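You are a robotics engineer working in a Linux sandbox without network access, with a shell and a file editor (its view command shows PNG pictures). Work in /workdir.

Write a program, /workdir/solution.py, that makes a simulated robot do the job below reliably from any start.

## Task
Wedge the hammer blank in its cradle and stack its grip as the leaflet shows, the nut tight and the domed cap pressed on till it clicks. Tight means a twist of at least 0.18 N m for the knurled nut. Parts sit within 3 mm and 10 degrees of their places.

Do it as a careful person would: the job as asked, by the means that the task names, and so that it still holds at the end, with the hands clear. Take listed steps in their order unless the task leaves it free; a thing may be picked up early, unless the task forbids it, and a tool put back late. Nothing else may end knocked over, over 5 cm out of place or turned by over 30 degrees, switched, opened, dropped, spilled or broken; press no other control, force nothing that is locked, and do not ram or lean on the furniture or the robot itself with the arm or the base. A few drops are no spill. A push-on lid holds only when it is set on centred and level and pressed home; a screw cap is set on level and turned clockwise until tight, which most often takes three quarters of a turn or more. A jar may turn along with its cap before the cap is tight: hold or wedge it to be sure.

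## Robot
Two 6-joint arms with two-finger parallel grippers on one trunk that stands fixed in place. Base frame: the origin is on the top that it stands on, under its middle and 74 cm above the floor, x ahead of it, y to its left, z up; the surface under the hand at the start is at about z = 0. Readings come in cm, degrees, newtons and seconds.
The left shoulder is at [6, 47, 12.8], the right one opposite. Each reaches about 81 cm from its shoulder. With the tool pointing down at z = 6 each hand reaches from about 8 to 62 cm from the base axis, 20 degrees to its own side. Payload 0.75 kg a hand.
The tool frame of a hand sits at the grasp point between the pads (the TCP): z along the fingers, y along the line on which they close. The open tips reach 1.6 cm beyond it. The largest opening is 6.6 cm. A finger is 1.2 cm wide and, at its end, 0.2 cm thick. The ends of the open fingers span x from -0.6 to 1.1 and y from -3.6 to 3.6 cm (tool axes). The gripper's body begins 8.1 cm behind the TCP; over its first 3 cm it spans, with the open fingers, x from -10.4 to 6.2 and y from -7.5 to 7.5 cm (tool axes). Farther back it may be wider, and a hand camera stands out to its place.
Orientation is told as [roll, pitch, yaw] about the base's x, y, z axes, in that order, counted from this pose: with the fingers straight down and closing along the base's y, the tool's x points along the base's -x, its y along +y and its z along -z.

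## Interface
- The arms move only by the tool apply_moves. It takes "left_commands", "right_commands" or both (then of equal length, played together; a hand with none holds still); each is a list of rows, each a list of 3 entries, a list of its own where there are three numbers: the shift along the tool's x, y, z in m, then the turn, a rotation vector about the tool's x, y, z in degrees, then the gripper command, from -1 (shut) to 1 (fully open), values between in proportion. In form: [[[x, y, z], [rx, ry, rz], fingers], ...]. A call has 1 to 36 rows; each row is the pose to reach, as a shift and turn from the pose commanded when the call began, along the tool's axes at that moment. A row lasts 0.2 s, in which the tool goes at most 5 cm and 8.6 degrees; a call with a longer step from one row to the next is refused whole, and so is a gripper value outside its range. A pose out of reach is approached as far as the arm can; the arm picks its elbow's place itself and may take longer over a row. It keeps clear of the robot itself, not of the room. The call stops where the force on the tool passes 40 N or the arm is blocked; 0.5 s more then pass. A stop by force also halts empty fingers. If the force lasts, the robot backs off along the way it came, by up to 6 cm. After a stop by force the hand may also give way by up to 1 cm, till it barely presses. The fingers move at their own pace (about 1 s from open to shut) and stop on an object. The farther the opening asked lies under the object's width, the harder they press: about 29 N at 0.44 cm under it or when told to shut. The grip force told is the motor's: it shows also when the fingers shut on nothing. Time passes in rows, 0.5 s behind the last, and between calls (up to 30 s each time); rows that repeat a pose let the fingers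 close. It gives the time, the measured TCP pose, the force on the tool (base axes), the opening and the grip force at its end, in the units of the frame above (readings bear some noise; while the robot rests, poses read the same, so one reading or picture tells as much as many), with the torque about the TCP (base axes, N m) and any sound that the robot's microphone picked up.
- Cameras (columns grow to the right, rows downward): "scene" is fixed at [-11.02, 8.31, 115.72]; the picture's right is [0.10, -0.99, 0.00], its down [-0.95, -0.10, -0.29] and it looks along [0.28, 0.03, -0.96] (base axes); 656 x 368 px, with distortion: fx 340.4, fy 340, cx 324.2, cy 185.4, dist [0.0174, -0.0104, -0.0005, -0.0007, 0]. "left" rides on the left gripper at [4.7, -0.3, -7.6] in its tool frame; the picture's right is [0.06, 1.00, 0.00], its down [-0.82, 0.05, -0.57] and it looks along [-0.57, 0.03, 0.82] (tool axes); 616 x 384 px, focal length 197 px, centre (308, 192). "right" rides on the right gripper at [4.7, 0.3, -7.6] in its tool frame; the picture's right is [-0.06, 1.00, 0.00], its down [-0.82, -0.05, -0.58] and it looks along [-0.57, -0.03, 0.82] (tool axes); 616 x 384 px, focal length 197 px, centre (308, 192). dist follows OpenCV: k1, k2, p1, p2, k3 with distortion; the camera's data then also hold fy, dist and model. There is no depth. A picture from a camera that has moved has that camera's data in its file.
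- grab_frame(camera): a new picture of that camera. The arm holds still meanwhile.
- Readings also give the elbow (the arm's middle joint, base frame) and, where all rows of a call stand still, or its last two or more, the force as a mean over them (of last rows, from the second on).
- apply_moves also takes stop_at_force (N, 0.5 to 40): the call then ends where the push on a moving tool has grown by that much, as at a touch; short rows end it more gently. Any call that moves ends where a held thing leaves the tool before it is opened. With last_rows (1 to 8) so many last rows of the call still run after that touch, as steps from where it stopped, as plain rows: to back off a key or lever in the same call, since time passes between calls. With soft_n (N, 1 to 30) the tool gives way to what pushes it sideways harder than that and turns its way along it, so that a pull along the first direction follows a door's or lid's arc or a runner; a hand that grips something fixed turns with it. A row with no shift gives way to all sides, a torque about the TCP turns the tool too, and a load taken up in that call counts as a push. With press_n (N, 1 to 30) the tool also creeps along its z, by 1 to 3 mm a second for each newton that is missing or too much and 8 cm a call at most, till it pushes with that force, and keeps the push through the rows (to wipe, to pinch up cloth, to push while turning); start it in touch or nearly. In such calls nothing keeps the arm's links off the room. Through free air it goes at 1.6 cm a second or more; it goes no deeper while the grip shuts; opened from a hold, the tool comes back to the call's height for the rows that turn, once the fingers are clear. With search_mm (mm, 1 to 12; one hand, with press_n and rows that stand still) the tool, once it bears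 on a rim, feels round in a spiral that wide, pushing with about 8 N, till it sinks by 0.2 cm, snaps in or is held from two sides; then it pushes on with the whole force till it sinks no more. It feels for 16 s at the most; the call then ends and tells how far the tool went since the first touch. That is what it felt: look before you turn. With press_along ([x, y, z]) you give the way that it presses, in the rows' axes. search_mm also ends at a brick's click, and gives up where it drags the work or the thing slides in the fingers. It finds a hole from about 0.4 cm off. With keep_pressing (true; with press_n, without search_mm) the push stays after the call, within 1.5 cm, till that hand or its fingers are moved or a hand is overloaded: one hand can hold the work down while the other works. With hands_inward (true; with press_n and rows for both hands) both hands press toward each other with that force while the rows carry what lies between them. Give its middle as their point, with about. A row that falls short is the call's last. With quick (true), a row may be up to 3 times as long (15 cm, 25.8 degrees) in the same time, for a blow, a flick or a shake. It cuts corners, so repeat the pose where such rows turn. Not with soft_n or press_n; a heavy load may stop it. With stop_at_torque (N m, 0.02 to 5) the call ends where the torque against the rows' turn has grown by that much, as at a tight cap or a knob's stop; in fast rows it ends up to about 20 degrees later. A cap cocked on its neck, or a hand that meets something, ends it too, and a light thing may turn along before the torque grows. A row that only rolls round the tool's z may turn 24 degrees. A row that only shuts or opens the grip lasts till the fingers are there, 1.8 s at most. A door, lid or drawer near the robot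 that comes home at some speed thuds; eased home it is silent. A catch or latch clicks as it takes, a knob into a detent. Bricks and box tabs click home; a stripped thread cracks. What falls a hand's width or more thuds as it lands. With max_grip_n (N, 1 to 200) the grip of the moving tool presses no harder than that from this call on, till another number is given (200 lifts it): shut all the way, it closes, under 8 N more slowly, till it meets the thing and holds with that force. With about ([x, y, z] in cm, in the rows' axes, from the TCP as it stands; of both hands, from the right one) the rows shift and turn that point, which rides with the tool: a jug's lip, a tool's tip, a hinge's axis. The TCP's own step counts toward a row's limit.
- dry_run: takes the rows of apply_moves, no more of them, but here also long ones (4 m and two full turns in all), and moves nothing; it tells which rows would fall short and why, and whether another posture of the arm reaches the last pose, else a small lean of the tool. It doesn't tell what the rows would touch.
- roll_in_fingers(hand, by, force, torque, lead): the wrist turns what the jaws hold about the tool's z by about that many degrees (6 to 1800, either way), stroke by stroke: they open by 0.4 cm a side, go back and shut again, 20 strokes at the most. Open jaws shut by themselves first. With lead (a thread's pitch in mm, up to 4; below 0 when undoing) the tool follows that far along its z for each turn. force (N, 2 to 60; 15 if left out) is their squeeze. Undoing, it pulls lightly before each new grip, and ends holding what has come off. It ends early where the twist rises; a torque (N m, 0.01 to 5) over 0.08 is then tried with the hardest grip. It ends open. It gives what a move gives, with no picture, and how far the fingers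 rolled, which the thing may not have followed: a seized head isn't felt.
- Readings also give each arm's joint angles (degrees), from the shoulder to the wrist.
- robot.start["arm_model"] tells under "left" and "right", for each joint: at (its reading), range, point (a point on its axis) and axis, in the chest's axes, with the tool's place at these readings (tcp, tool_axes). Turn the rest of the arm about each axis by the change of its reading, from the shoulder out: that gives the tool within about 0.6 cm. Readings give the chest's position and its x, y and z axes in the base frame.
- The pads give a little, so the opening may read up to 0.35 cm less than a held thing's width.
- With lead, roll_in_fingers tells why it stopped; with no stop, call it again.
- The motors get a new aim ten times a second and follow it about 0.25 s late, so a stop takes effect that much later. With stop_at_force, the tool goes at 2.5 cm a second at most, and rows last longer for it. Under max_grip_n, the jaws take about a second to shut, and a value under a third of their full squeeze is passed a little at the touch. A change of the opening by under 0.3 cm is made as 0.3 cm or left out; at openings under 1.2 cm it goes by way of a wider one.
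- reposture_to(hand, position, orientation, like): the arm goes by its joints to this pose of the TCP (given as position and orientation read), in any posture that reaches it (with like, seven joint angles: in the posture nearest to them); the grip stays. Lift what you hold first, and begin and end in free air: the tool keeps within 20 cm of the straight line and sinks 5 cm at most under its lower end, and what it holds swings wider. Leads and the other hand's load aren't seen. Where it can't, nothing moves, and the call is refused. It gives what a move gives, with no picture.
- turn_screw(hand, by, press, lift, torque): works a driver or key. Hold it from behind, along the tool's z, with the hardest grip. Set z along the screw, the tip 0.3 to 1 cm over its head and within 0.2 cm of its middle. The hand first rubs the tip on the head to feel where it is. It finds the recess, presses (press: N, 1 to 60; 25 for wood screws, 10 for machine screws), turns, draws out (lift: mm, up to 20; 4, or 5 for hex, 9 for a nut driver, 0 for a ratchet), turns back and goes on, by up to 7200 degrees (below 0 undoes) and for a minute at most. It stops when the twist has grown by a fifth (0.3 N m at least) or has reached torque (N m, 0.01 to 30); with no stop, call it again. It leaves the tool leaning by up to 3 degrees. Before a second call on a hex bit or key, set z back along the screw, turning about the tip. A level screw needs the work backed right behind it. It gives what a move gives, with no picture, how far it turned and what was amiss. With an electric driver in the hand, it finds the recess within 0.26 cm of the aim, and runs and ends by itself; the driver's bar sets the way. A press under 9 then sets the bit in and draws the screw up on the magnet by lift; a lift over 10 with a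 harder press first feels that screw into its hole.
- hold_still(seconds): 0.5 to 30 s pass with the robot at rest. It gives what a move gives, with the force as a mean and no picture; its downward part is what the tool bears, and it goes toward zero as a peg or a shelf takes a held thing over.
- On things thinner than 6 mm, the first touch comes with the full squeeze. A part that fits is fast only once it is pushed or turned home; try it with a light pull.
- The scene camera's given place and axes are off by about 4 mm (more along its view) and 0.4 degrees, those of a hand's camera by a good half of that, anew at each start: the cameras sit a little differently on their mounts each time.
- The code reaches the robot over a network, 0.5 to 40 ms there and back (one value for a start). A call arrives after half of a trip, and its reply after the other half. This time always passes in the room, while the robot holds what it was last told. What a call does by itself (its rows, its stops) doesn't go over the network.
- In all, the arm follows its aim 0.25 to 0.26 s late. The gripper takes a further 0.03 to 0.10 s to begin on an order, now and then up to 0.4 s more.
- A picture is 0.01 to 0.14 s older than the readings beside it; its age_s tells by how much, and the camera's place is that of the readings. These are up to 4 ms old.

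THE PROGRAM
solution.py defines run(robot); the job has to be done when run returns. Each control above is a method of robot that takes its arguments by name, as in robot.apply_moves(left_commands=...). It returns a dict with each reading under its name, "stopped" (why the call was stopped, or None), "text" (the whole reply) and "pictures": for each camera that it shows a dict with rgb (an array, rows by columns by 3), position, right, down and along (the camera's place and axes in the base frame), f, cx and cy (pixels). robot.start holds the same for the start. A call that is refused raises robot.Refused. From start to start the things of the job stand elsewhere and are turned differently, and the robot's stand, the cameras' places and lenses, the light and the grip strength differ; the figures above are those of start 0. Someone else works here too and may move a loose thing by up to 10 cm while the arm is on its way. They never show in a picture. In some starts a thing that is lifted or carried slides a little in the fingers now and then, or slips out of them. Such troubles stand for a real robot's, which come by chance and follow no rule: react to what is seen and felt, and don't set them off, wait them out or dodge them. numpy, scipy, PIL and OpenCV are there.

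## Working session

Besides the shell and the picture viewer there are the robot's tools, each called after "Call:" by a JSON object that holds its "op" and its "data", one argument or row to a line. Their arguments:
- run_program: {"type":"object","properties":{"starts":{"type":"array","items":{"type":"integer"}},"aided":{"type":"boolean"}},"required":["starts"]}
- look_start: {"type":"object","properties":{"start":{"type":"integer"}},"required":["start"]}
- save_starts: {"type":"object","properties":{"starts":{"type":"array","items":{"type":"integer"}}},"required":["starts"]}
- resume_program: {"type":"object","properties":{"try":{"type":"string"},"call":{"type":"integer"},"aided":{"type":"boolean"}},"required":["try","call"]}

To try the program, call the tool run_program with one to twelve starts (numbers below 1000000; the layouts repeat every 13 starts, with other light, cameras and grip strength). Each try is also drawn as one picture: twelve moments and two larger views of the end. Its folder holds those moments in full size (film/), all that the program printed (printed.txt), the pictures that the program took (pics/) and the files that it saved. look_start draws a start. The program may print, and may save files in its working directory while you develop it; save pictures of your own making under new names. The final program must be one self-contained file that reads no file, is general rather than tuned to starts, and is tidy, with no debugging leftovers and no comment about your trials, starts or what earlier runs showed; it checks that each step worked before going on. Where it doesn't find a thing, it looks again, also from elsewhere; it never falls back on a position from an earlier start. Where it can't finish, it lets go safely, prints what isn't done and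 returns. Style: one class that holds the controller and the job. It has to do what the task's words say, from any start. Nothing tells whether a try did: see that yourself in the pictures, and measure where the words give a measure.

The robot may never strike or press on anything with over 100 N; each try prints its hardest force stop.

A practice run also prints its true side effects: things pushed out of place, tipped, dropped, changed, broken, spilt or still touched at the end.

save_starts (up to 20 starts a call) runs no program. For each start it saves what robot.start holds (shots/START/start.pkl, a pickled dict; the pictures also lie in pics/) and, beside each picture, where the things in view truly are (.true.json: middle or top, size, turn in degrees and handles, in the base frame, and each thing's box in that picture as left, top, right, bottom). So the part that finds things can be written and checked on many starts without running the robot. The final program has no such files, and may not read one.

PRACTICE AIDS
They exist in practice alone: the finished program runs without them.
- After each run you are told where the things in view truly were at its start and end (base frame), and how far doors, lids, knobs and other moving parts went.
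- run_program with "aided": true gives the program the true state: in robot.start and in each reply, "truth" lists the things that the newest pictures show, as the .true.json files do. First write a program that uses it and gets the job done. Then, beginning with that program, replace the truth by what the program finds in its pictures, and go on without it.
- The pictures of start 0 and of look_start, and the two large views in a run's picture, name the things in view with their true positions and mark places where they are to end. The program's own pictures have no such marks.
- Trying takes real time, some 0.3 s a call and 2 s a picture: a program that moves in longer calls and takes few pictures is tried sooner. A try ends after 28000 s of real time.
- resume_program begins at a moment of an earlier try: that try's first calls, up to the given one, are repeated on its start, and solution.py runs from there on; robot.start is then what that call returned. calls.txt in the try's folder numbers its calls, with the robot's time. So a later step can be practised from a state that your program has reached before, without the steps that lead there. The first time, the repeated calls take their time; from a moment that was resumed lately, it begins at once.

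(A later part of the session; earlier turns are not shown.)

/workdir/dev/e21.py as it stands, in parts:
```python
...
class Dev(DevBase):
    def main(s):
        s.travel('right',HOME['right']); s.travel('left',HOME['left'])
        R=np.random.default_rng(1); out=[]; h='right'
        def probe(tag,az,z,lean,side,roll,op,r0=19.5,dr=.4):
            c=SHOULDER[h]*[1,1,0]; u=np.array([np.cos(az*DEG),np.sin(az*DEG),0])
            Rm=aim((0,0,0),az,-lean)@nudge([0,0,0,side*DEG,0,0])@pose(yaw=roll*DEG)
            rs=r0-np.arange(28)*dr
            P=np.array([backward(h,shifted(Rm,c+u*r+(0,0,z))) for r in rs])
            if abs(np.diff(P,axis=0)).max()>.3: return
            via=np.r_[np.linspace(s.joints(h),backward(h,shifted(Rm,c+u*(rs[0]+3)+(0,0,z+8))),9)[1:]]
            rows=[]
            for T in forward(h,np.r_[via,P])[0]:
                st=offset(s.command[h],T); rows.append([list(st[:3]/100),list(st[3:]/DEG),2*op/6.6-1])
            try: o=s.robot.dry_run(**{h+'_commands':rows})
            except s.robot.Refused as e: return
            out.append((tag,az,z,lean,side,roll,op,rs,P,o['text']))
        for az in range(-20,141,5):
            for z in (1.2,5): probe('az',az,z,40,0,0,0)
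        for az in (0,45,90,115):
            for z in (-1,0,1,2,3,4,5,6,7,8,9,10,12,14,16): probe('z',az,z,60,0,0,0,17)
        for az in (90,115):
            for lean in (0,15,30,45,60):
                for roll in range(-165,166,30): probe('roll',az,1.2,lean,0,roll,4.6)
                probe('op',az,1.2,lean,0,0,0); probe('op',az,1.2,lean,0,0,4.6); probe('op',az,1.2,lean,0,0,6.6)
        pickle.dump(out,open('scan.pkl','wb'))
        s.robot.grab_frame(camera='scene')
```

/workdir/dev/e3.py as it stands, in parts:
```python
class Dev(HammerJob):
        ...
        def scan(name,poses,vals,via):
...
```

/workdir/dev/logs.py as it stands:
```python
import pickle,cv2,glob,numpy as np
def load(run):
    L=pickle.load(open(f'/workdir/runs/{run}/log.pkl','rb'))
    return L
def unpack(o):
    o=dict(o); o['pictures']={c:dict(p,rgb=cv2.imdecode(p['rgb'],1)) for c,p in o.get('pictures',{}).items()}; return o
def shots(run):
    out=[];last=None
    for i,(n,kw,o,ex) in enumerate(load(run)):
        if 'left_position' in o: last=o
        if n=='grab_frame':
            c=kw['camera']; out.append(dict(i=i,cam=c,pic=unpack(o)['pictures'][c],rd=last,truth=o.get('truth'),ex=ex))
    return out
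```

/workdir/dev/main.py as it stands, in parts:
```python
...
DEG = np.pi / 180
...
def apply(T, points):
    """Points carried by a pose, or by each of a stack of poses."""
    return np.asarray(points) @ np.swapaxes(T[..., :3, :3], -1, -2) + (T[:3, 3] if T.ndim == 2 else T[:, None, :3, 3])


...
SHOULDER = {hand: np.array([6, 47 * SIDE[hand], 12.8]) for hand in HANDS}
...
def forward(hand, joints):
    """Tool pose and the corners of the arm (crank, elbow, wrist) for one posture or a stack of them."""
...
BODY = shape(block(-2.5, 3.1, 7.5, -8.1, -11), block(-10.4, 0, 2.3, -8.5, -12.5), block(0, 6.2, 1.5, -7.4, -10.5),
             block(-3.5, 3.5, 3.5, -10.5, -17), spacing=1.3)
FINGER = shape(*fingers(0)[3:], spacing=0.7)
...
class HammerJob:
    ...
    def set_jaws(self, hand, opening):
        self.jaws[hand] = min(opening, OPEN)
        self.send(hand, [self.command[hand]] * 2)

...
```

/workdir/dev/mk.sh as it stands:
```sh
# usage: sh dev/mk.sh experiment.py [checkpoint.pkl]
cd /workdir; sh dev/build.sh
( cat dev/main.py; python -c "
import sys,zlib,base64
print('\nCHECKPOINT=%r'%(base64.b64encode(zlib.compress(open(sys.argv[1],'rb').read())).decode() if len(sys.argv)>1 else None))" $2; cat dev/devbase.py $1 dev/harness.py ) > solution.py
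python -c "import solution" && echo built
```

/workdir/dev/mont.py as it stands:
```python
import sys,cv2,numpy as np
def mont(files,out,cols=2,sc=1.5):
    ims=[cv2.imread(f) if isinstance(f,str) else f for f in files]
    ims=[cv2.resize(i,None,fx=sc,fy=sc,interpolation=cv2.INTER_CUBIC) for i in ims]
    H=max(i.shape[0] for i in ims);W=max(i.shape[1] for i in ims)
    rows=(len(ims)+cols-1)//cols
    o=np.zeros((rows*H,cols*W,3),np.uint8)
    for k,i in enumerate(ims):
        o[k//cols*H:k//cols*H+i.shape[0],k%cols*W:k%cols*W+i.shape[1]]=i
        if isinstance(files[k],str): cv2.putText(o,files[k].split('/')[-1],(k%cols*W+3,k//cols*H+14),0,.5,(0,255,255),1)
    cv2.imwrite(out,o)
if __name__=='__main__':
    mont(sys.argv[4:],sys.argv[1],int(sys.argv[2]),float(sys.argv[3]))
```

Call:
{"op": "run_program", "data": {
  "starts": [47],
  "aided": true
}}

```text
start 47: the program ran to its end; ended at 8 s after 279 calls; force stops 0; side effects: none; picture: runs/031_start47/film.png
truly, at the start (base frame, cm): forged hammer blank middle [25.5, 27.1, 9.4], turned -64.0 degrees; oak wedge middle [19.1, -13.4, 2.3], turned -57.0 degrees; brass guard middle [0.4, -34.7, 0.4], turned -140.0 degrees; horn spacer middle [3.1, 9.6, 0.5], turned -92.0 degrees; fiber spacer middle [6.6, -12.3, 0.4], turned -94.0 degrees; leather washer middle [-2.2, 33.1, 0.6], turned -116.0 degrees; leather washer middle [9.7, -18.9, 0.6], turned -78.0 degrees; bone ring middle [-4.5, 23.6, 0.6], turned -79.0 degrees; leather washer middle [17.8, -25.1, 0.6], turned -82.0 degrees; leather washer middle [10.0, 16.0, 0.6], turned -80.0 degrees; fiber spacer middle [14.4, 33.2, 0.4], turned -83.0 degrees; horn spacer middle [-3.3, -11.7, 0.5], turned -71.0 degrees; steel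 pommel middle [9.5, 28.9, 0.5], turned -93.0 degrees; knurled nut middle [13.2, -13.3, 0.6], turned -77.0 degrees; domed cap middle [23.9, -21.9, 0.8], turned -102.0 degrees; mug middle [44.0, -44.5, 4.8], turned -99.0 degrees
truly, at the end (base frame, cm): forged hammer blank middle [25.5, 27.1, 9.4], turned -64.0 degrees; oak wedge middle [19.1, -13.4, 2.3], turned -57.0 degrees; brass guard middle [0.4, -34.7, 0.4], turned -140.0 degrees; horn spacer middle [3.1, 9.6, 0.5], turned -92.0 degrees; fiber spacer middle [6.6, -12.3, 0.4], turned -94.0 degrees; leather washer middle [-2.2, 33.1, 0.6], turned -116.0 degrees; leather washer middle [9.7, -18.9, 0.6], turned -78.0 degrees; bone ring middle [-4.5, 23.6, 0.6], turned -79.0 degrees; leather washer middle [17.8, -25.1, 0.6], turned -82.0 degrees; leather washer middle [10.0, 16.0, 0.6], turned -80.0 degrees; fiber spacer middle [14.4, 33.2, 0.4], turned -83.0 degrees; horn spacer middle [-3.3, -11.7, 0.5], turned -71.0 degrees; steel pommel middle [9.5, 28.9, 0.5], turned -93.0 degrees; knurled nut middle [13.2, -13.3, 0.6], turned -77.0 degrees; domed cap middle [23.9, -21.9, 0.8], turned -102.0 degrees; grip chart middle [39.2, -24.1, 13.3], turned -88.0 degrees
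calls 279 real 114 cpu 2
```

```bash
cd /workdir && cat > tmp/t71.py <<'E'
import pickle,re,numpy as np,collections
D=pickle.load(open('runs/031_start47/scan.pkl','rb'))
G=collections.defaultdict(list)
for tag,az,z,lean,side,roll,op,rs,P,text in D:
    m=re.search(r'\(row (\d+): ([^;]*)',text)
    v='ok' if not m else ('%.1f'%rs[int(m[1])-9] if int(m[1])>8 else 'via')+('' if 'body' in m[2] else '!')
    if tag=='az': G[tag,z].append(f'{az}:{v}')
    if tag=='z': G[tag,az].append(f'{z}:{v}')
    if tag=='roll': G[tag,az,lean].append(f'{roll}:{v}')
    if tag=='op': G[tag,az,lean].append(f'{op}:{v}')
for k in G: print(k,' '.join(G[k]))
E
python tmp/t71.py
```

```text
('az', 1.2) -20:10.7 -15:11.1 -10:11.1 -5:10.7 0:10.7 5:10.7 10:10.7 15:10.7 20:10.7 25:10.7 30:10.7 35:10.3 40:10.7 45:10.7 50:10.7 55:10.7 60:10.7 65:10.7 70:10.3 75:10.3 80:10.3 85:10.3 90:10.7 95:10.7 100:10.7 105:10.3 110:10.3 115:10.3 120:10.3 125:10.7 130:11.9 135:14.3 140:15.9
('az', 5) -20:12.7 -15:12.7 -10:12.7 -5:12.7 0:12.3 5:12.3 10:12.7 15:12.7 20:12.7 25:12.7 30:12.3 35:12.3 40:12.3 45:12.7 50:12.7 55:12.7 60:12.7 65:12.3 70:12.3 75:11.9 80:11.9 85:12.3 90:12.3 95:12.3 100:12.3 105:12.3 110:12.3 115:11.9 120:12.3 125:12.3 130:12.7 135:13.9 140:15.9
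('z', 0) -1:7.8 0:8.6 1:9.8 2:11.0 3:12.2 4:12.6 5:12.6 6:12.6 7:12.6 8:12.6 9:12.2 10:7.4 12:6.6 14:via! 16:via!
('z', 45) -1:7.8 0:8.6 1:9.8 2:11.0 3:12.2 4:12.6 5:12.6 6:12.6 7:12.6 8:12.6 9:12.2 10:9.4 12:6.6 14:via! 16:via!
('z', 90) -1:7.8 0:8.2 1:9.4 2:10.6 3:11.8 4:12.6 5:12.6 6:12.6 7:12.6 8:12.6 9:12.2 10:11.8 12:via! 14:via! 16:via!
('z', 115) -1:7.4 0:7.8 1:9.0 2:10.2 3:11.8 4:12.2 5:12.2 6:12.2 7:12.2 8:12.2 9:12.2 10:11.4 12:via! 14:via! 16:via!
('roll', 90, 0) -165:via! -135:via! -105:via! -75:18.3 -45:16.7 -15:15.9 15:16.3 45:15.5 75:17.9 105:18.3 135:16.7 165:15.9
('op', 90, 0) 0:15.9 4.6:15.9 6.6:15.9
('roll', 90, 15) -165:via! -135:via! -105:via! -75:15.1 -45:15.5 -15:12.7 15:11.9 45:13.9 75:15.5 105:15.1 135:15.1 165:12.7
('op', 90, 15) 0:11.9 4.6:11.9 6.6:11.9
('roll', 90, 30) -165:via! -135:via! -105:via! -75:14.3 -45:13.9 -15:11.9 15:11.1 45:12.7 75:14.3 105:14.3 135:13.5 165:11.9
('op', 90, 30) 0:10.7 4.6:10.7 6.6:10.7
('roll', 90, 45) -165:via! -135:via! -105:via! -75:13.9 -45:13.5 -15:11.5 15:10.7 45:12.3 75:13.9 105:13.9 135:13.1 165:11.1
('op', 90, 45) 0:10.3 4.6:10.3 6.6:10.3
('roll', 90, 60) -165:via! -135:via! -105:via! -75:13.9 -45:13.5 -15:11.5 15:10.3 45:12.3 75:13.9 105:13.9 135:12.7 165:10.7
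('op', 90, 60) 0:9.9 4.6:9.9 6.6:9.9
('roll', 115, 0) -165:via! -135:via! -105:via! -75:18.7 -45:16.7 -15:16.7 15:16.3 45:16.7 75:18.7 105:18.7 135:16.7 165:15.9
('op', 115, 0) 0:16.7 4.6:16.7 6.6:16.7
('roll', 115, 15) -165:via! -135:via! -105:via! -75:15.9 -45:15.5 -15:12.7 15:12.7 45:15.5 75:15.9 105:15.9 135:15.1 165:12.3
('op', 115, 15) 0:11.1 4.6:11.1 6.6:11.1
('roll', 115, 30) -165:via! -135:via! -105:via! -75:14.7 -45:13.9 -15:11.9 15:11.9 45:13.9 75:14.7 105:14.7 135:13.5 165:11.5
('op', 115, 30) 0:10.7 4.6:10.7 6.6:10.7
('roll', 115, 45) -165:via! -135:via! -105:via! -75:14.3 -45:13.5 -15:11.1 15:11.5 45:13.5 75:14.3 105:14.3 135:13.1 165:11.1
('op', 115, 45) 0:9.9 4.6:9.9 6.6:9.9
('roll', 115, 60) -165:via! -135:via! -105:via! -75:14.3 -45:13.5 -15:11.1 15:11.1 45:13.5 75:14.3 105:14.3 135:12.7 165:10.3
('op', 115, 60) 0:9.5 4.6:9.5 6.6:9.5
```

```bash
cd /workdir && cat > tmp/t72.py <<'E'
import sys,re,pickle;sys.path.insert(0,'dev')
from viz import *
from scipy.optimize import least_squares
S=[];SP=[]
for r in ('029_start42',):
    for h,post,op,P,text in pickle.load(open(f'runs/{r}/scan.pkl','rb')):
        m=re.search(r'\(row (\d+): the arm would meet the robot',text)
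        if m:
            k=int(m[1])-10
            if k>0: (SP if post else S).append((h,(P[k-1]+P[k])/2))
for tag,az,z,lean,side,roll,op,rs,P,text in pickle.load(open('runs/031_start47/scan.pkl','rb')):
    m=re.search(r'\(row (\d+): the arm would meet the robot',text)
    if m and int(m[1])>9 and az<126 and tag!='op' and (tag!='az' or az%20==0): k=int(m[1])-9; S.append(('right',(P[k-1]+P[k])/2))
finger=FINGER.cloud+[0,3.3,0]; pts=np.r_[BODY.cloud,finger,finger*[1,-1,1]]; nb=len(BODY.cloud)
def gaps(p,h,q):
    T,(crank,elbow,wrist)=forward(h,q); X=apply(T,pts); c=SHOULDER[h]
    r=np.hypot(*(X-c)[:,:2].T); a=r-p[0]; b=np.maximum(p[1]-X[:,2],X[:,2]-p[2])
    cyl=np.hypot(np.maximum(a,0),np.maximum(b,0))+np.minimum(np.maximum(a,b),0)-p[3]
    u=(crank-c)/30; t=np.clip((X-c)@u,-3,30); arm=np.linalg.norm(X-c-t[:,None]*u,axis=1)-p[4]
    return cyl,arm
def res(p): return np.array([min(g.min() for g in gaps(p,h,q)) for h,q in S])
o=least_squares(res,[10.2,4,8,1,5],loss='soft_l1',f_scale=.3); print(o.x,np.percentile(o.fun,[0,2,10,50,90,98,100]))
for (h,q),f in zip(S,o.fun):
    if abs(f)>.55:
        c,a=gaps(o.x,h,q); T=forward(h,q)[0]; print('%.1f'%f,'cyl %.1f'%c.min(),pts[c.argmin()].round(1),'arm %.1f'%a.min(),pts[a.argmin()].round(1),'z %.1f'%T[2,3],(q/DEG).round(0))
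print('post')
o2=[]
for h,q in SP:
    T,(crank,elbow,wrist)=forward(h,q); X=apply(T,pts); x,y,z=X.T
    post=np.min([np.maximum(np.hypot(x, y) - 5.3, z - 6.3), np.maximum(np.hypot(x, y) - 3.4, z - 10.8),np.hypot(x + 0.5 + np.clip(z - 10, 0, 40) * 0.32, y) - 2.4],0)
    i=post.argmin(); o2.append((post[i],*X[i],*pts[i]))
np.set_printoptions(precision=1,suppress=True,threshold=100000); print(np.array(sorted(o2)))
E
python tmp/t72.py
```

```text
[ 55.42 -40.97  52.83 -44.15   4.27] [-1.97 -1.43 -0.56  0.04  0.42  0.69  1.71]
-2.0 cyl 0.4 [0.6 3.3 1.6] arm -2.0 [ 3.1  5.8 -5.1] z 12.0 [-40. -72. 159. -26.  79.   3.]
-1.4 cyl -1.4 [ 3.1  5.8 -5.1] arm 5.8 [ 6.2  1.5 -7.4] z 1.7 [-67.  -0. 150. -27.  66.  11.]
-1.4 cyl -1.4 [ 0.7 -3.6  1.3] arm 5.2 [ 2.5 -5.5 -4.2] z 5.0 [-56. -10. 144.  -7.  74.  71.]
-0.6 cyl -0.6 [ 3.1 -5.8 -5.1] arm 5.0 [ 3.1 -7.5 -8.1] z 1.7 [ 90. -12. 149.  -1.  54.  67.]
0.7 cyl 1.4 [-0.6  3.6  1.6] arm 0.7 [-2.5  7.5 -8.1] z 12.0 [-20. -57. 156. -28.  82. -78.]
0.6 cyl 0.6 [-2.2  5.8 -5.1] arm 4.1 [-10.4   2.3  -8.5] z 1.7 [  48.   -9.  149.   -7.   59. -137.]
-0.7 cyl -0.7 [ 3.1  3.6 -5.1] arm 1.5 [ 6.2  0.8 -7.4] z 1.7 [-74. -26. 160.   2.  50.  -4.]
-1.0 cyl -1.0 [-2.2  5.8 -5.1] arm 4.1 [-2.5  7.5 -8.1] z 1.7 [-59. -11. 153. -26.  55. -68.]
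-1.4 cyl -1.4 [ 3.1  3.6 -5.1] arm 1.7 [ 6.2  1.5 -7.4] z 1.7 [-99. -22. 158.  -1.  53.  -8.]
-0.7 cyl -0.7 [-0.6  3.6  1.6] arm 6.2 [-1.5  4.7 -2.4] z 5.0 [ -71.   -9.  143.    9.   73. -129.]
-0.7 cyl -0.7 [-1.2 -4.3 -0.9] arm 4.0 [-10.4  -2.3  -8.5] z 5.0 [-37. -17. 150.  20.  70. 107.]
0.9 cyl 2.0 [ 0.9 -3.3  0.5] arm 0.9 [ 3.1  7.5 -8.1] z 12.0 [-157.  -52.  156.   31.   88.  -96.]
-1.0 cyl 0.4 [-2.2 -3.6 -5.1] arm -1.0 [-10.4   0.   -8.5] z 1.7 [ -33.  -18.  156.  -15.   55. -158.]
-1.0 cyl -1.0 [ 6.2  1.5 -7.4] arm 5.3 [  3.1   7.5 -11. ] z 1.7 [-119.   -3.  155.   42.   60.  -93.]
-1.5 cyl 1.0 [-0.6 -3.6  1.6] arm -1.5 [-1.3 -4.5 -1.6] z 12.0 [ -5. -63. 153.   2.  78.  92.]
0.6 cyl 1.5 [ 0.9 -3.3  0.5] arm 0.6 [ 6.2  1.5 -7.4] z 12.0 [ 19. -52. 156.  31.  89. -84.]
-0.7 cyl -0.7 [-10.4   0.   -8.5] arm 2.2 [-10.4  -2.3  -8.5] z 1.7 [ 38. -14. 154.  27.  51. 117.]
-1.2 cyl -1.2 [ 2.8  5.6 -4.6] arm 3.9 [ 3.1  7.5 -8.1] z 1.7 [-74. -15. 152.  -4.  52. -59.]
-0.7 cyl -0.7 [ 2.5  5.  -4.2] arm 0.8 [ 6.2  1.5 -7.4] z 5.0 [-89. -40. 160. -13.  52.   0.]
1.0 cyl 1.0 [-0.6  3.6  1.6] arm 1.5 [-2.2 -5.8 -5.1] z 12.0 [ 47. -51. 152.  22.  88.  93.]
0.6 cyl 0.6 [-0.8 -3.9  0.5] arm 8.0 [-2.5 -7.5 -8.1] z 1.7 [-39.   0. 142.  -8.  66. 129.]
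0.6 cyl 0.6 [-1.8 -5.2 -3.8] arm 5.6 [-2.5 -7.5 -8.1] z 5.0 [ 23. -20. 148. -14.  60. 144.]
-0.7 cyl -0.7 [ 1.8  5.  -3.3] arm 2.3 [ 3.1  7.5 -8.1] z 5.0 [-73. -30. 154.   2.  53. -75.]
-0.7 cyl -0.7 [ 1.3 -4.4 -1.3] arm 3.6 [ 3.1 -5.8 -5.1] z 5.0 [106. -21. 152. -18.  67.  65.]
-1.0 cyl -1.0 [0.8 3.8 0.6] arm 6.0 [ 3.1  5.8 -5.1] z 5.0 [-69. -11. 145. -10.  74.  -9.]
0.7 cyl 0.7 [ 3.1  5.8 -5.1] arm 6.1 [ 3.1  7.5 -8.1] z 1.7 [-31. -10. 148.   1.  53. -78.]
-0.6 cyl 0.7 [-0.6  3.6  1.6] arm -0.6 [-2.5  7.5 -8.1] z 12.0 [-42. -60. 160. -38.  82. -56.]
0.6 cyl 0.6 [0.6 3.3 1.6] arm 8.7 [ 6.2 -0.8 -7.4] z 5.0 [-20.  -0. 139.   0.  81.  -0.]
0.6 cyl 0.6 [0.6 3.3 1.6] arm 8.7 [ 6.2 -0.8 -7.4] z 5.0 [ 20.  -0. 139.  -0.  81.   0.]
0.6 cyl 0.6 [0.6 3.3 1.6] arm 8.7 [ 6.2 -0.8 -7.4] z 5.0 [ 60.  -0. 139.   0.  81.   0.]
1.7 cyl 2.0 [-0.6  3.6  1.6] arm 1.7 [0.6 3.3 1.6] z 12.0 [  0.  -6. 141.   0. 105.   0.]
1.7 cyl 2.0 [-0.6  3.6  1.6] arm 1.7 [0.6 3.3 1.6] z 12.0 [ 45.  -6. 141.   0. 105.  -0.]
0.6 cyl 0.6 [ 3.1  7.5 -8.1] arm 5.5 [ 3.1  7.5 -8.8] z 1.2 [ 90. -15. 152.   0.  42. -75.]
-1.7 cyl -1.7 [ 3.1 -5.8 -5.1] arm 3.5 [ 3.1 -7.5 -8.8] z 1.2 [ 90. -20. 157.   0.  43.  45.]
0.6 cyl 0.6 [-2.5 -7.5 -8.1] arm 5.6 [-2.5 -7.5 -8.8] z 1.2 [ 90. -15. 152.   0.  42. 105.]
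-0.7 cyl -0.7 [ 3.1  5.8 -5.1] arm 5.0 [ 3.1  7.5 -8.1] z 1.2 [ 90.  -9. 149.   0.  55. -75.]
-1.3 cyl -1.3 [ 3.1 -3.6 -5.1] arm 2.8 [ 6.2 -1.5 -7.4] z 1.2 [ 90. -15. 155.   0.  56.  15.]
-1.4 cyl -1.4 [ 2.8 -5.6 -4.6] arm 4.7 [ 3.1 -7.5 -8.1] z 1.2 [ 90. -11. 151.   0.  55.  45.]
-0.6 cyl -0.6 [-2.2 -5.8 -5.1] arm 5.1 [-2.5 -7.5 -8.1] z 1.2 [ 90.  -9. 149.   0.  55. 105.]
-1.0 cyl -1.0 [ 1.3 -4.4 -1.3] arm 5.9 [ 3.1 -5.8 -5.1] z 1.2 [ 90.  -1. 145.  -0.  66.  45.]
-0.7 cyl -0.7 [ 1.1 -4.2 -0.7] arm 8.0 [ 3.1 -5.8 -5.1] z 1.2 [ 90.  11. 139.  -0.  76.  45.]
-0.6 cyl -0.6 [ 0.8 -3.8  0.6] arm 8.8 [ 0.7 -3.6  1.3] z 1.2 [ 90.  22. 132.  -0.  85.  45.]
0.6 cyl 0.6 [ 3.1  7.5 -8.1] arm 5.9 [ 3.1  7.5 -8.8] z 1.2 [115. -14. 151.  -0.  42. -75.]
0.6 cyl 0.6 [ 3.1 -7.5 -8.1] arm 5.9 [ 3.1 -7.5 -8.8] z 1.2 [115. -14. 151.  -0.  42.  75.]
0.6 cyl 0.6 [-2.5 -7.5 -8.1] arm 6.0 [-2.5 -7.5 -8.8] z 1.2 [115. -14. 151.  -0.  42. 105.]
post
[[ -1.8  -3.3   0.4  20.1   3.1  -7.5 -11. ]
 [ -1.6   1.4  -0.8   9.2   3.1   7.5  -8.1]
 [ -1.5   1.7  -0.2   9.3   6.2   1.5  -7.4]
 [ -1.5   1.6  -1.1   9.3   3.1  -3.6  -8.1]
 [ -1.2   0.4  -2.1   9.5  -2.5   7.5  -8.8]
 [ -1.1   1.    2.1   9.1   6.2  -1.5 -10.5]
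 [ -1.1  -4.   -1.3  20.3   6.2   1.5  -8.2]
 [ -1.   -1.   -1.4  12.5  -0.6   3.5   1.6]
 [ -1.   -2.4   0.3  20.1   3.1  -7.5  -8.1]
 [ -1.    2.3  -0.8   9.5   3.1  -7.5  -8.8]
 [ -0.9  -1.5  -0.7  17.    3.1  -5.8  -5.1]
 [ -0.9  -0.3  -2.5   9.6   2.4   7.5  -8.1]
 [ -0.9  -2.4   0.9  19.6   6.2   1.5  -7.4]
 [ -0.9  -2.1   1.3  17.3 -10.4   2.3  -8.5]
 [ -0.9   2.8  -3.5   5.2  -1.2   4.3  -0.9]
 [ -0.8  -1.9   1.8   9.3  -7.2   2.3  -8.5]
 [ -0.8   4.    2.    1.3  -0.6  -3.5   1.6]
 [ -0.8  -2.4  -1.2  19.1  -1.4   3.5 -17. ]
 [ -0.8  -0.1  -2.6   9.7  -2.5  -7.5  -8.1]
 [ -0.7   2.6   0.3   9.9  -2.5  -7.5  -8.1]
 [ -0.7   2.4   1.1  10.   -2.5   7.5  -8.8]
 [ -0.7  -0.3  -1.5  11.8  -0.6   3.5   1.6]
 [ -0.7   1.3   2.4   9.5   3.1  -5.8  -5.1]
 [ -0.7   3.9   2.5   5.6   1.1  -4.2  -0.7]
 [ -0.7   4.6  -0.8   2.4  -0.7  -3.3   1.2]
 [ -0.6   2.7  -0.6  10.1   1.    7.5 -11. ]
 [ -0.6  -1.3   1.   16.9   3.1   5.8  -5.1]
 [ -0.6   2.8   0.4   9.  -10.4  -2.3  -8.5]
 [ -0.6   4.6   1.    5.3   2.8  -5.7  -4.7]
 [ -0.6   2.    1.9  10.2   0.   -3.5   1.6]
 [ -0.6   0.6  -4.7   5.6  -1.   -4.1  -0.2]
 [ -0.6   2.8  -0.   10.1  -0.6  -3.5   1.6]
 [ -0.6   4.3  -1.9   1.2  -0.7  -3.3   1.2]
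 [ -0.6   0.9  -4.6   5.7  -1.6  -4.9  -3.1]
 [ -0.6  -1.1   1.8  11.3 -10.4   2.3  -9.2]
 [ -0.6   1.1   0.7  10.4 -10.4   2.3  -8.5]
 [ -0.6  -2.   -0.4  20.5   3.1  -7.5  -8.1]
 [ -0.5   2.7   1.    9.5 -10.4   2.3 -10.5]
 [ -0.5   2.5  -1.4  10.1   0.6  -3.3   1.6]
 [ -0.5   1.4  -1.8  10.3   3.1  -3.6  -5.1]
 [ -0.5   1.8  -4.5   5.7  -1.5  -4.7  -2.4]
 [ -0.5   1.9  -2.2  10.1  -2.5   7.5 -11. ]
 [ -0.5   2.8   0.2  10.3   3.1  -4.7  -5.1]
 [ -0.5   2.    4.2   5.8   2.5  -3.6  -4.2]
 [ -0.5   2.5  -1.6   9.8   3.1  -7.5  -8.1]
 [ -0.4   1.3   0.   10.7 -10.4   0.   -8.5]
 [ -0.4  -1.    0.1  17.8   3.1  -5.8  -5.1]
 [ -0.4  -1.3  -4.7   1.5  -0.6   3.5   1.6]
 [ -0.4   2.9  -0.8   9.9   1.   -7.5 -11. ]
 [ -0.4  -1.7   0.2  20.1   2.4  -7.5  -8.1]
 [ -0.3  -2.2  -4.5   5.8  -1.5   4.7  -2.4]
 [ -0.3   2.2  -1.4  10.5   0.   -3.5   1.6]
 [ -0.3  -4.4   2.1  23.7 -10.4   2.3 -12.5]
 [ -0.3   4.9   1.1   6.    2.5  -5.5  -4.2]
 [ -0.2   1.4  -4.8   1.9  -0.6  -3.5   1.6]
 [ -0.2   5.   -0.5   6.    2.5  -5.5  -4.2]
 [ -0.2   5.1  -0.2   2.1  -0.6  -3.5   1.6]
 [ -0.2   5.   -0.8   5.4  -1.5  -3.4  -2.4]
 [ -0.2   1.6  -4.8   5.6  -2.    5.4  -4.5]
 [ -0.2   3.2   3.9   4.9   0.   -3.5   1.6]
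 [ -0.2   4.8  -1.7   4.9   0.7  -3.6   1.3]
 [ -0.2   5.   -1.2   1.1  -0.6  -3.5   1.6]
 [ -0.2  -3.1  -3.6   6.1  -2.2   5.8  -5.1]
 [ -0.2   4.6   2.2   5.8   1.8   5.   -3.3]
 [ -0.2   4.6  -2.4   5.7   1.1   4.2  -0.7]
 [ -0.1  -0.1  -1.4  14.1   1.1  -4.2  -0.7]
 [ -0.1   2.2   2.4  10.1  -2.5  -7.5  -8.1]
 [ -0.1  -1.    1.   18.2  -2.2  -5.8  -5.1]
 [ -0.   -6.1  -1.6  22.3 -10.4   2.3 -12.5]
 [ -0.    2.9   4.4   6.3   1.8  -5.   -3.3]
 [ -0.    5.   -1.7   6.3   1.8   5.   -3.3]
 [  0.    5.1   1.7   5.8   1.8   5.   -3.3]
 [  0.1   4.8   2.5   5.9  -2.2  -5.8  -5.5]
 [  0.1   5.   -2.    5.9   1.8  -5.   -3.3]
 [  0.2   3.3   4.3   6.2   1.    3.3  -0.2]
 [  0.2   5.5   0.3   3.8  -1.2  -4.3  -0.9]
 [  0.2   5.2  -1.9   6.3   1.6  -4.8  -2.7]
 [  0.4   4.7   3.1   4.4   0.6  -3.3   1.6]
 [  0.5  -1.8   2.3  19.4 -10.4   2.3 -12.5]]
```

```bash
cd /workdir && python - <<'E'
s=open('dev/e21.py').read()
a=s.index("        for az in range(-20"); b=s.index("        pickle.dump")
s=s[:a]+"""        for op in (6.6,4.5,2,0):
            s.set_jaws(h,op); s.set_jaws(h,op)
            for roll in (0,45,90): probe('roll',op,1.2,45,0,roll,op); probe('roll',op+.01,5,45,0,roll,op)
"""+s[b:]
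s=s.replace("c=SHOULDER[h]*[1,1,0];","az0=az; az=90; c=SHOULDER[h]*[1,1,0];").replace("out.append((tag,az,","out.append((tag,az0,")
open('dev/e22.py','w').write(s)
E
sh dev/mk.sh dev/e22.py
```

```text
built
```

Call:
{"op": "run_program", "data": {
  "starts": [47],
  "aided": true
}}

```text
start 47: the program ran to its end; ended at 13 s after 35 calls; force stops 0; side effects: none; picture: runs/032_start47/film.png
truly, at the start (base frame, cm): forged hammer blank middle [25.5, 27.1, 9.4], turned -64.0 degrees; oak wedge middle [19.1, -13.4, 2.3], turned -57.0 degrees; brass guard middle [0.4, -34.7, 0.4], turned -140.0 degrees; horn spacer middle [3.1, 9.6, 0.5], turned -92.0 degrees; fiber spacer middle [6.6, -12.3, 0.4], turned -94.0 degrees; leather washer middle [-2.2, 33.1, 0.6], turned -116.0 degrees; leather washer middle [9.7, -18.9, 0.6], turned -78.0 degrees; bone ring middle [-4.5, 23.6, 0.6], turned -79.0 degrees; leather washer middle [17.8, -25.1, 0.6], turned -82.0 degrees; leather washer middle [10.0, 16.0, 0.6], turned -80.0 degrees; fiber spacer middle [14.4, 33.2, 0.4], turned -83.0 degrees; horn spacer middle [-3.3, -11.7, 0.5], turned -71.0 degrees; steel pommel middle [9.5, 28.9, 0.5], turned -93.0 degrees; knurled nut middle [13.2, -13.3, 0.6], turned -77.0 degrees; domed cap middle [23.9, -21.9, 0.8], turned -102.0 degrees; mug middle [44.0, -44.5, 4.8], turned -99.0 degrees
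truly, at the end (base frame, cm): forged hammer blank middle [25.5, 27.1, 9.4], turned -64.0 degrees; oak wedge middle [19.1, -13.4, 2.3], turned -57.0 degrees; brass guard middle [0.4, -34.7, 0.4], turned -140.0 degrees; horn spacer middle [3.1, 9.6, 0.5], turned -92.0 degrees; fiber spacer middle [6.6, -12.3, 0.4], turned -94.0 degrees; leather washer middle [-2.2, 33.1, 0.6], turned -116.0 degrees; leather washer middle [9.7, -18.9, 0.6], turned -78.0 degrees; bone ring middle [-4.5, 23.6, 0.6], turned -79.0 degrees; leather washer middle [17.8, -25.1, 0.6], turned -82.0 degrees; leather washer middle [10.0, 16.0, 0.6], turned -80.0 degrees; fiber spacer middle [14.4, 33.2, 0.4], turned -83.0 degrees; horn spacer middle [-3.3, -11.7, 0.5], turned -71.0 degrees; steel pommel middle [9.5, 28.9, 0.5], turned -93.0 degrees; knurled nut middle [13.2, -13.3, 0.6], turned -77.0 degrees; domed cap middle [23.9, -21.9, 0.8], turned -102.0 degrees; grip chart middle [39.2, -24.1, 13.3], turned -88.0 degrees
calls 35 real 20 cpu 1
```

```bash
cd /workdir && sed -i 's/031_start47/032_start47/' tmp/t71.py && python tmp/t71.py
```

```text
('roll', 6.6, 45) 0:10.3 45:12.3 90:13.9
('roll', 6.609999999999999, 45) 0:12.3 45:13.1 90:14.3
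('roll', 4.5, 45) 0:10.7 45:11.9 90:12.7
('roll', 4.51, 45) 0:12.7 45:13.1 90:13.5
('roll', 2, 45) 0:10.7 45:11.5 90:11.5
('roll', 2.01, 45) 0:12.7 45:12.7 90:12.7
('roll', 0, 45) 0:10.7 45:11.1 90:10.7
('roll', 0.01, 45) 0:12.3 45:12.3 90:11.9
```

```bash
cd /workdir && grep -l "left the tool" runs/*/notes.txt | while read f; do echo $f; grep -B400 "STOP.*left the tool" $f | grep -E "trip|STOP.*left the tool|HEARD" | grep -B1 -E "STOP|HEARD" | cut -c1-110; done
```

```text
runs/028_start50/notes.txt
68 160s trip guard right True 0.77
80 192s HEARD thud
80 192s STOP stopped in row 27 (right hand): the held thing left the tool; the commanded pose is now the measu
runs/028_start51/notes.txt
72 167s trip guard right True 1.04
82 196s HEARD thud
82 196s STOP stopped in row 28 (right hand): the held thing left the tool; the commanded pose is now the measu
runs/028_start58/notes.txt
308 674s trip fiber left True 0.72
319 692s STOP stopped in row 4 (left hand): the held thing left the tool; the commanded pose is now the measur
runs/030_start41/notes.txt
378 671s trip pommel left True 1.63
388 687s STOP stopped in row 8 (left hand): the held thing left the tool; the commanded pose is now the measur
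```

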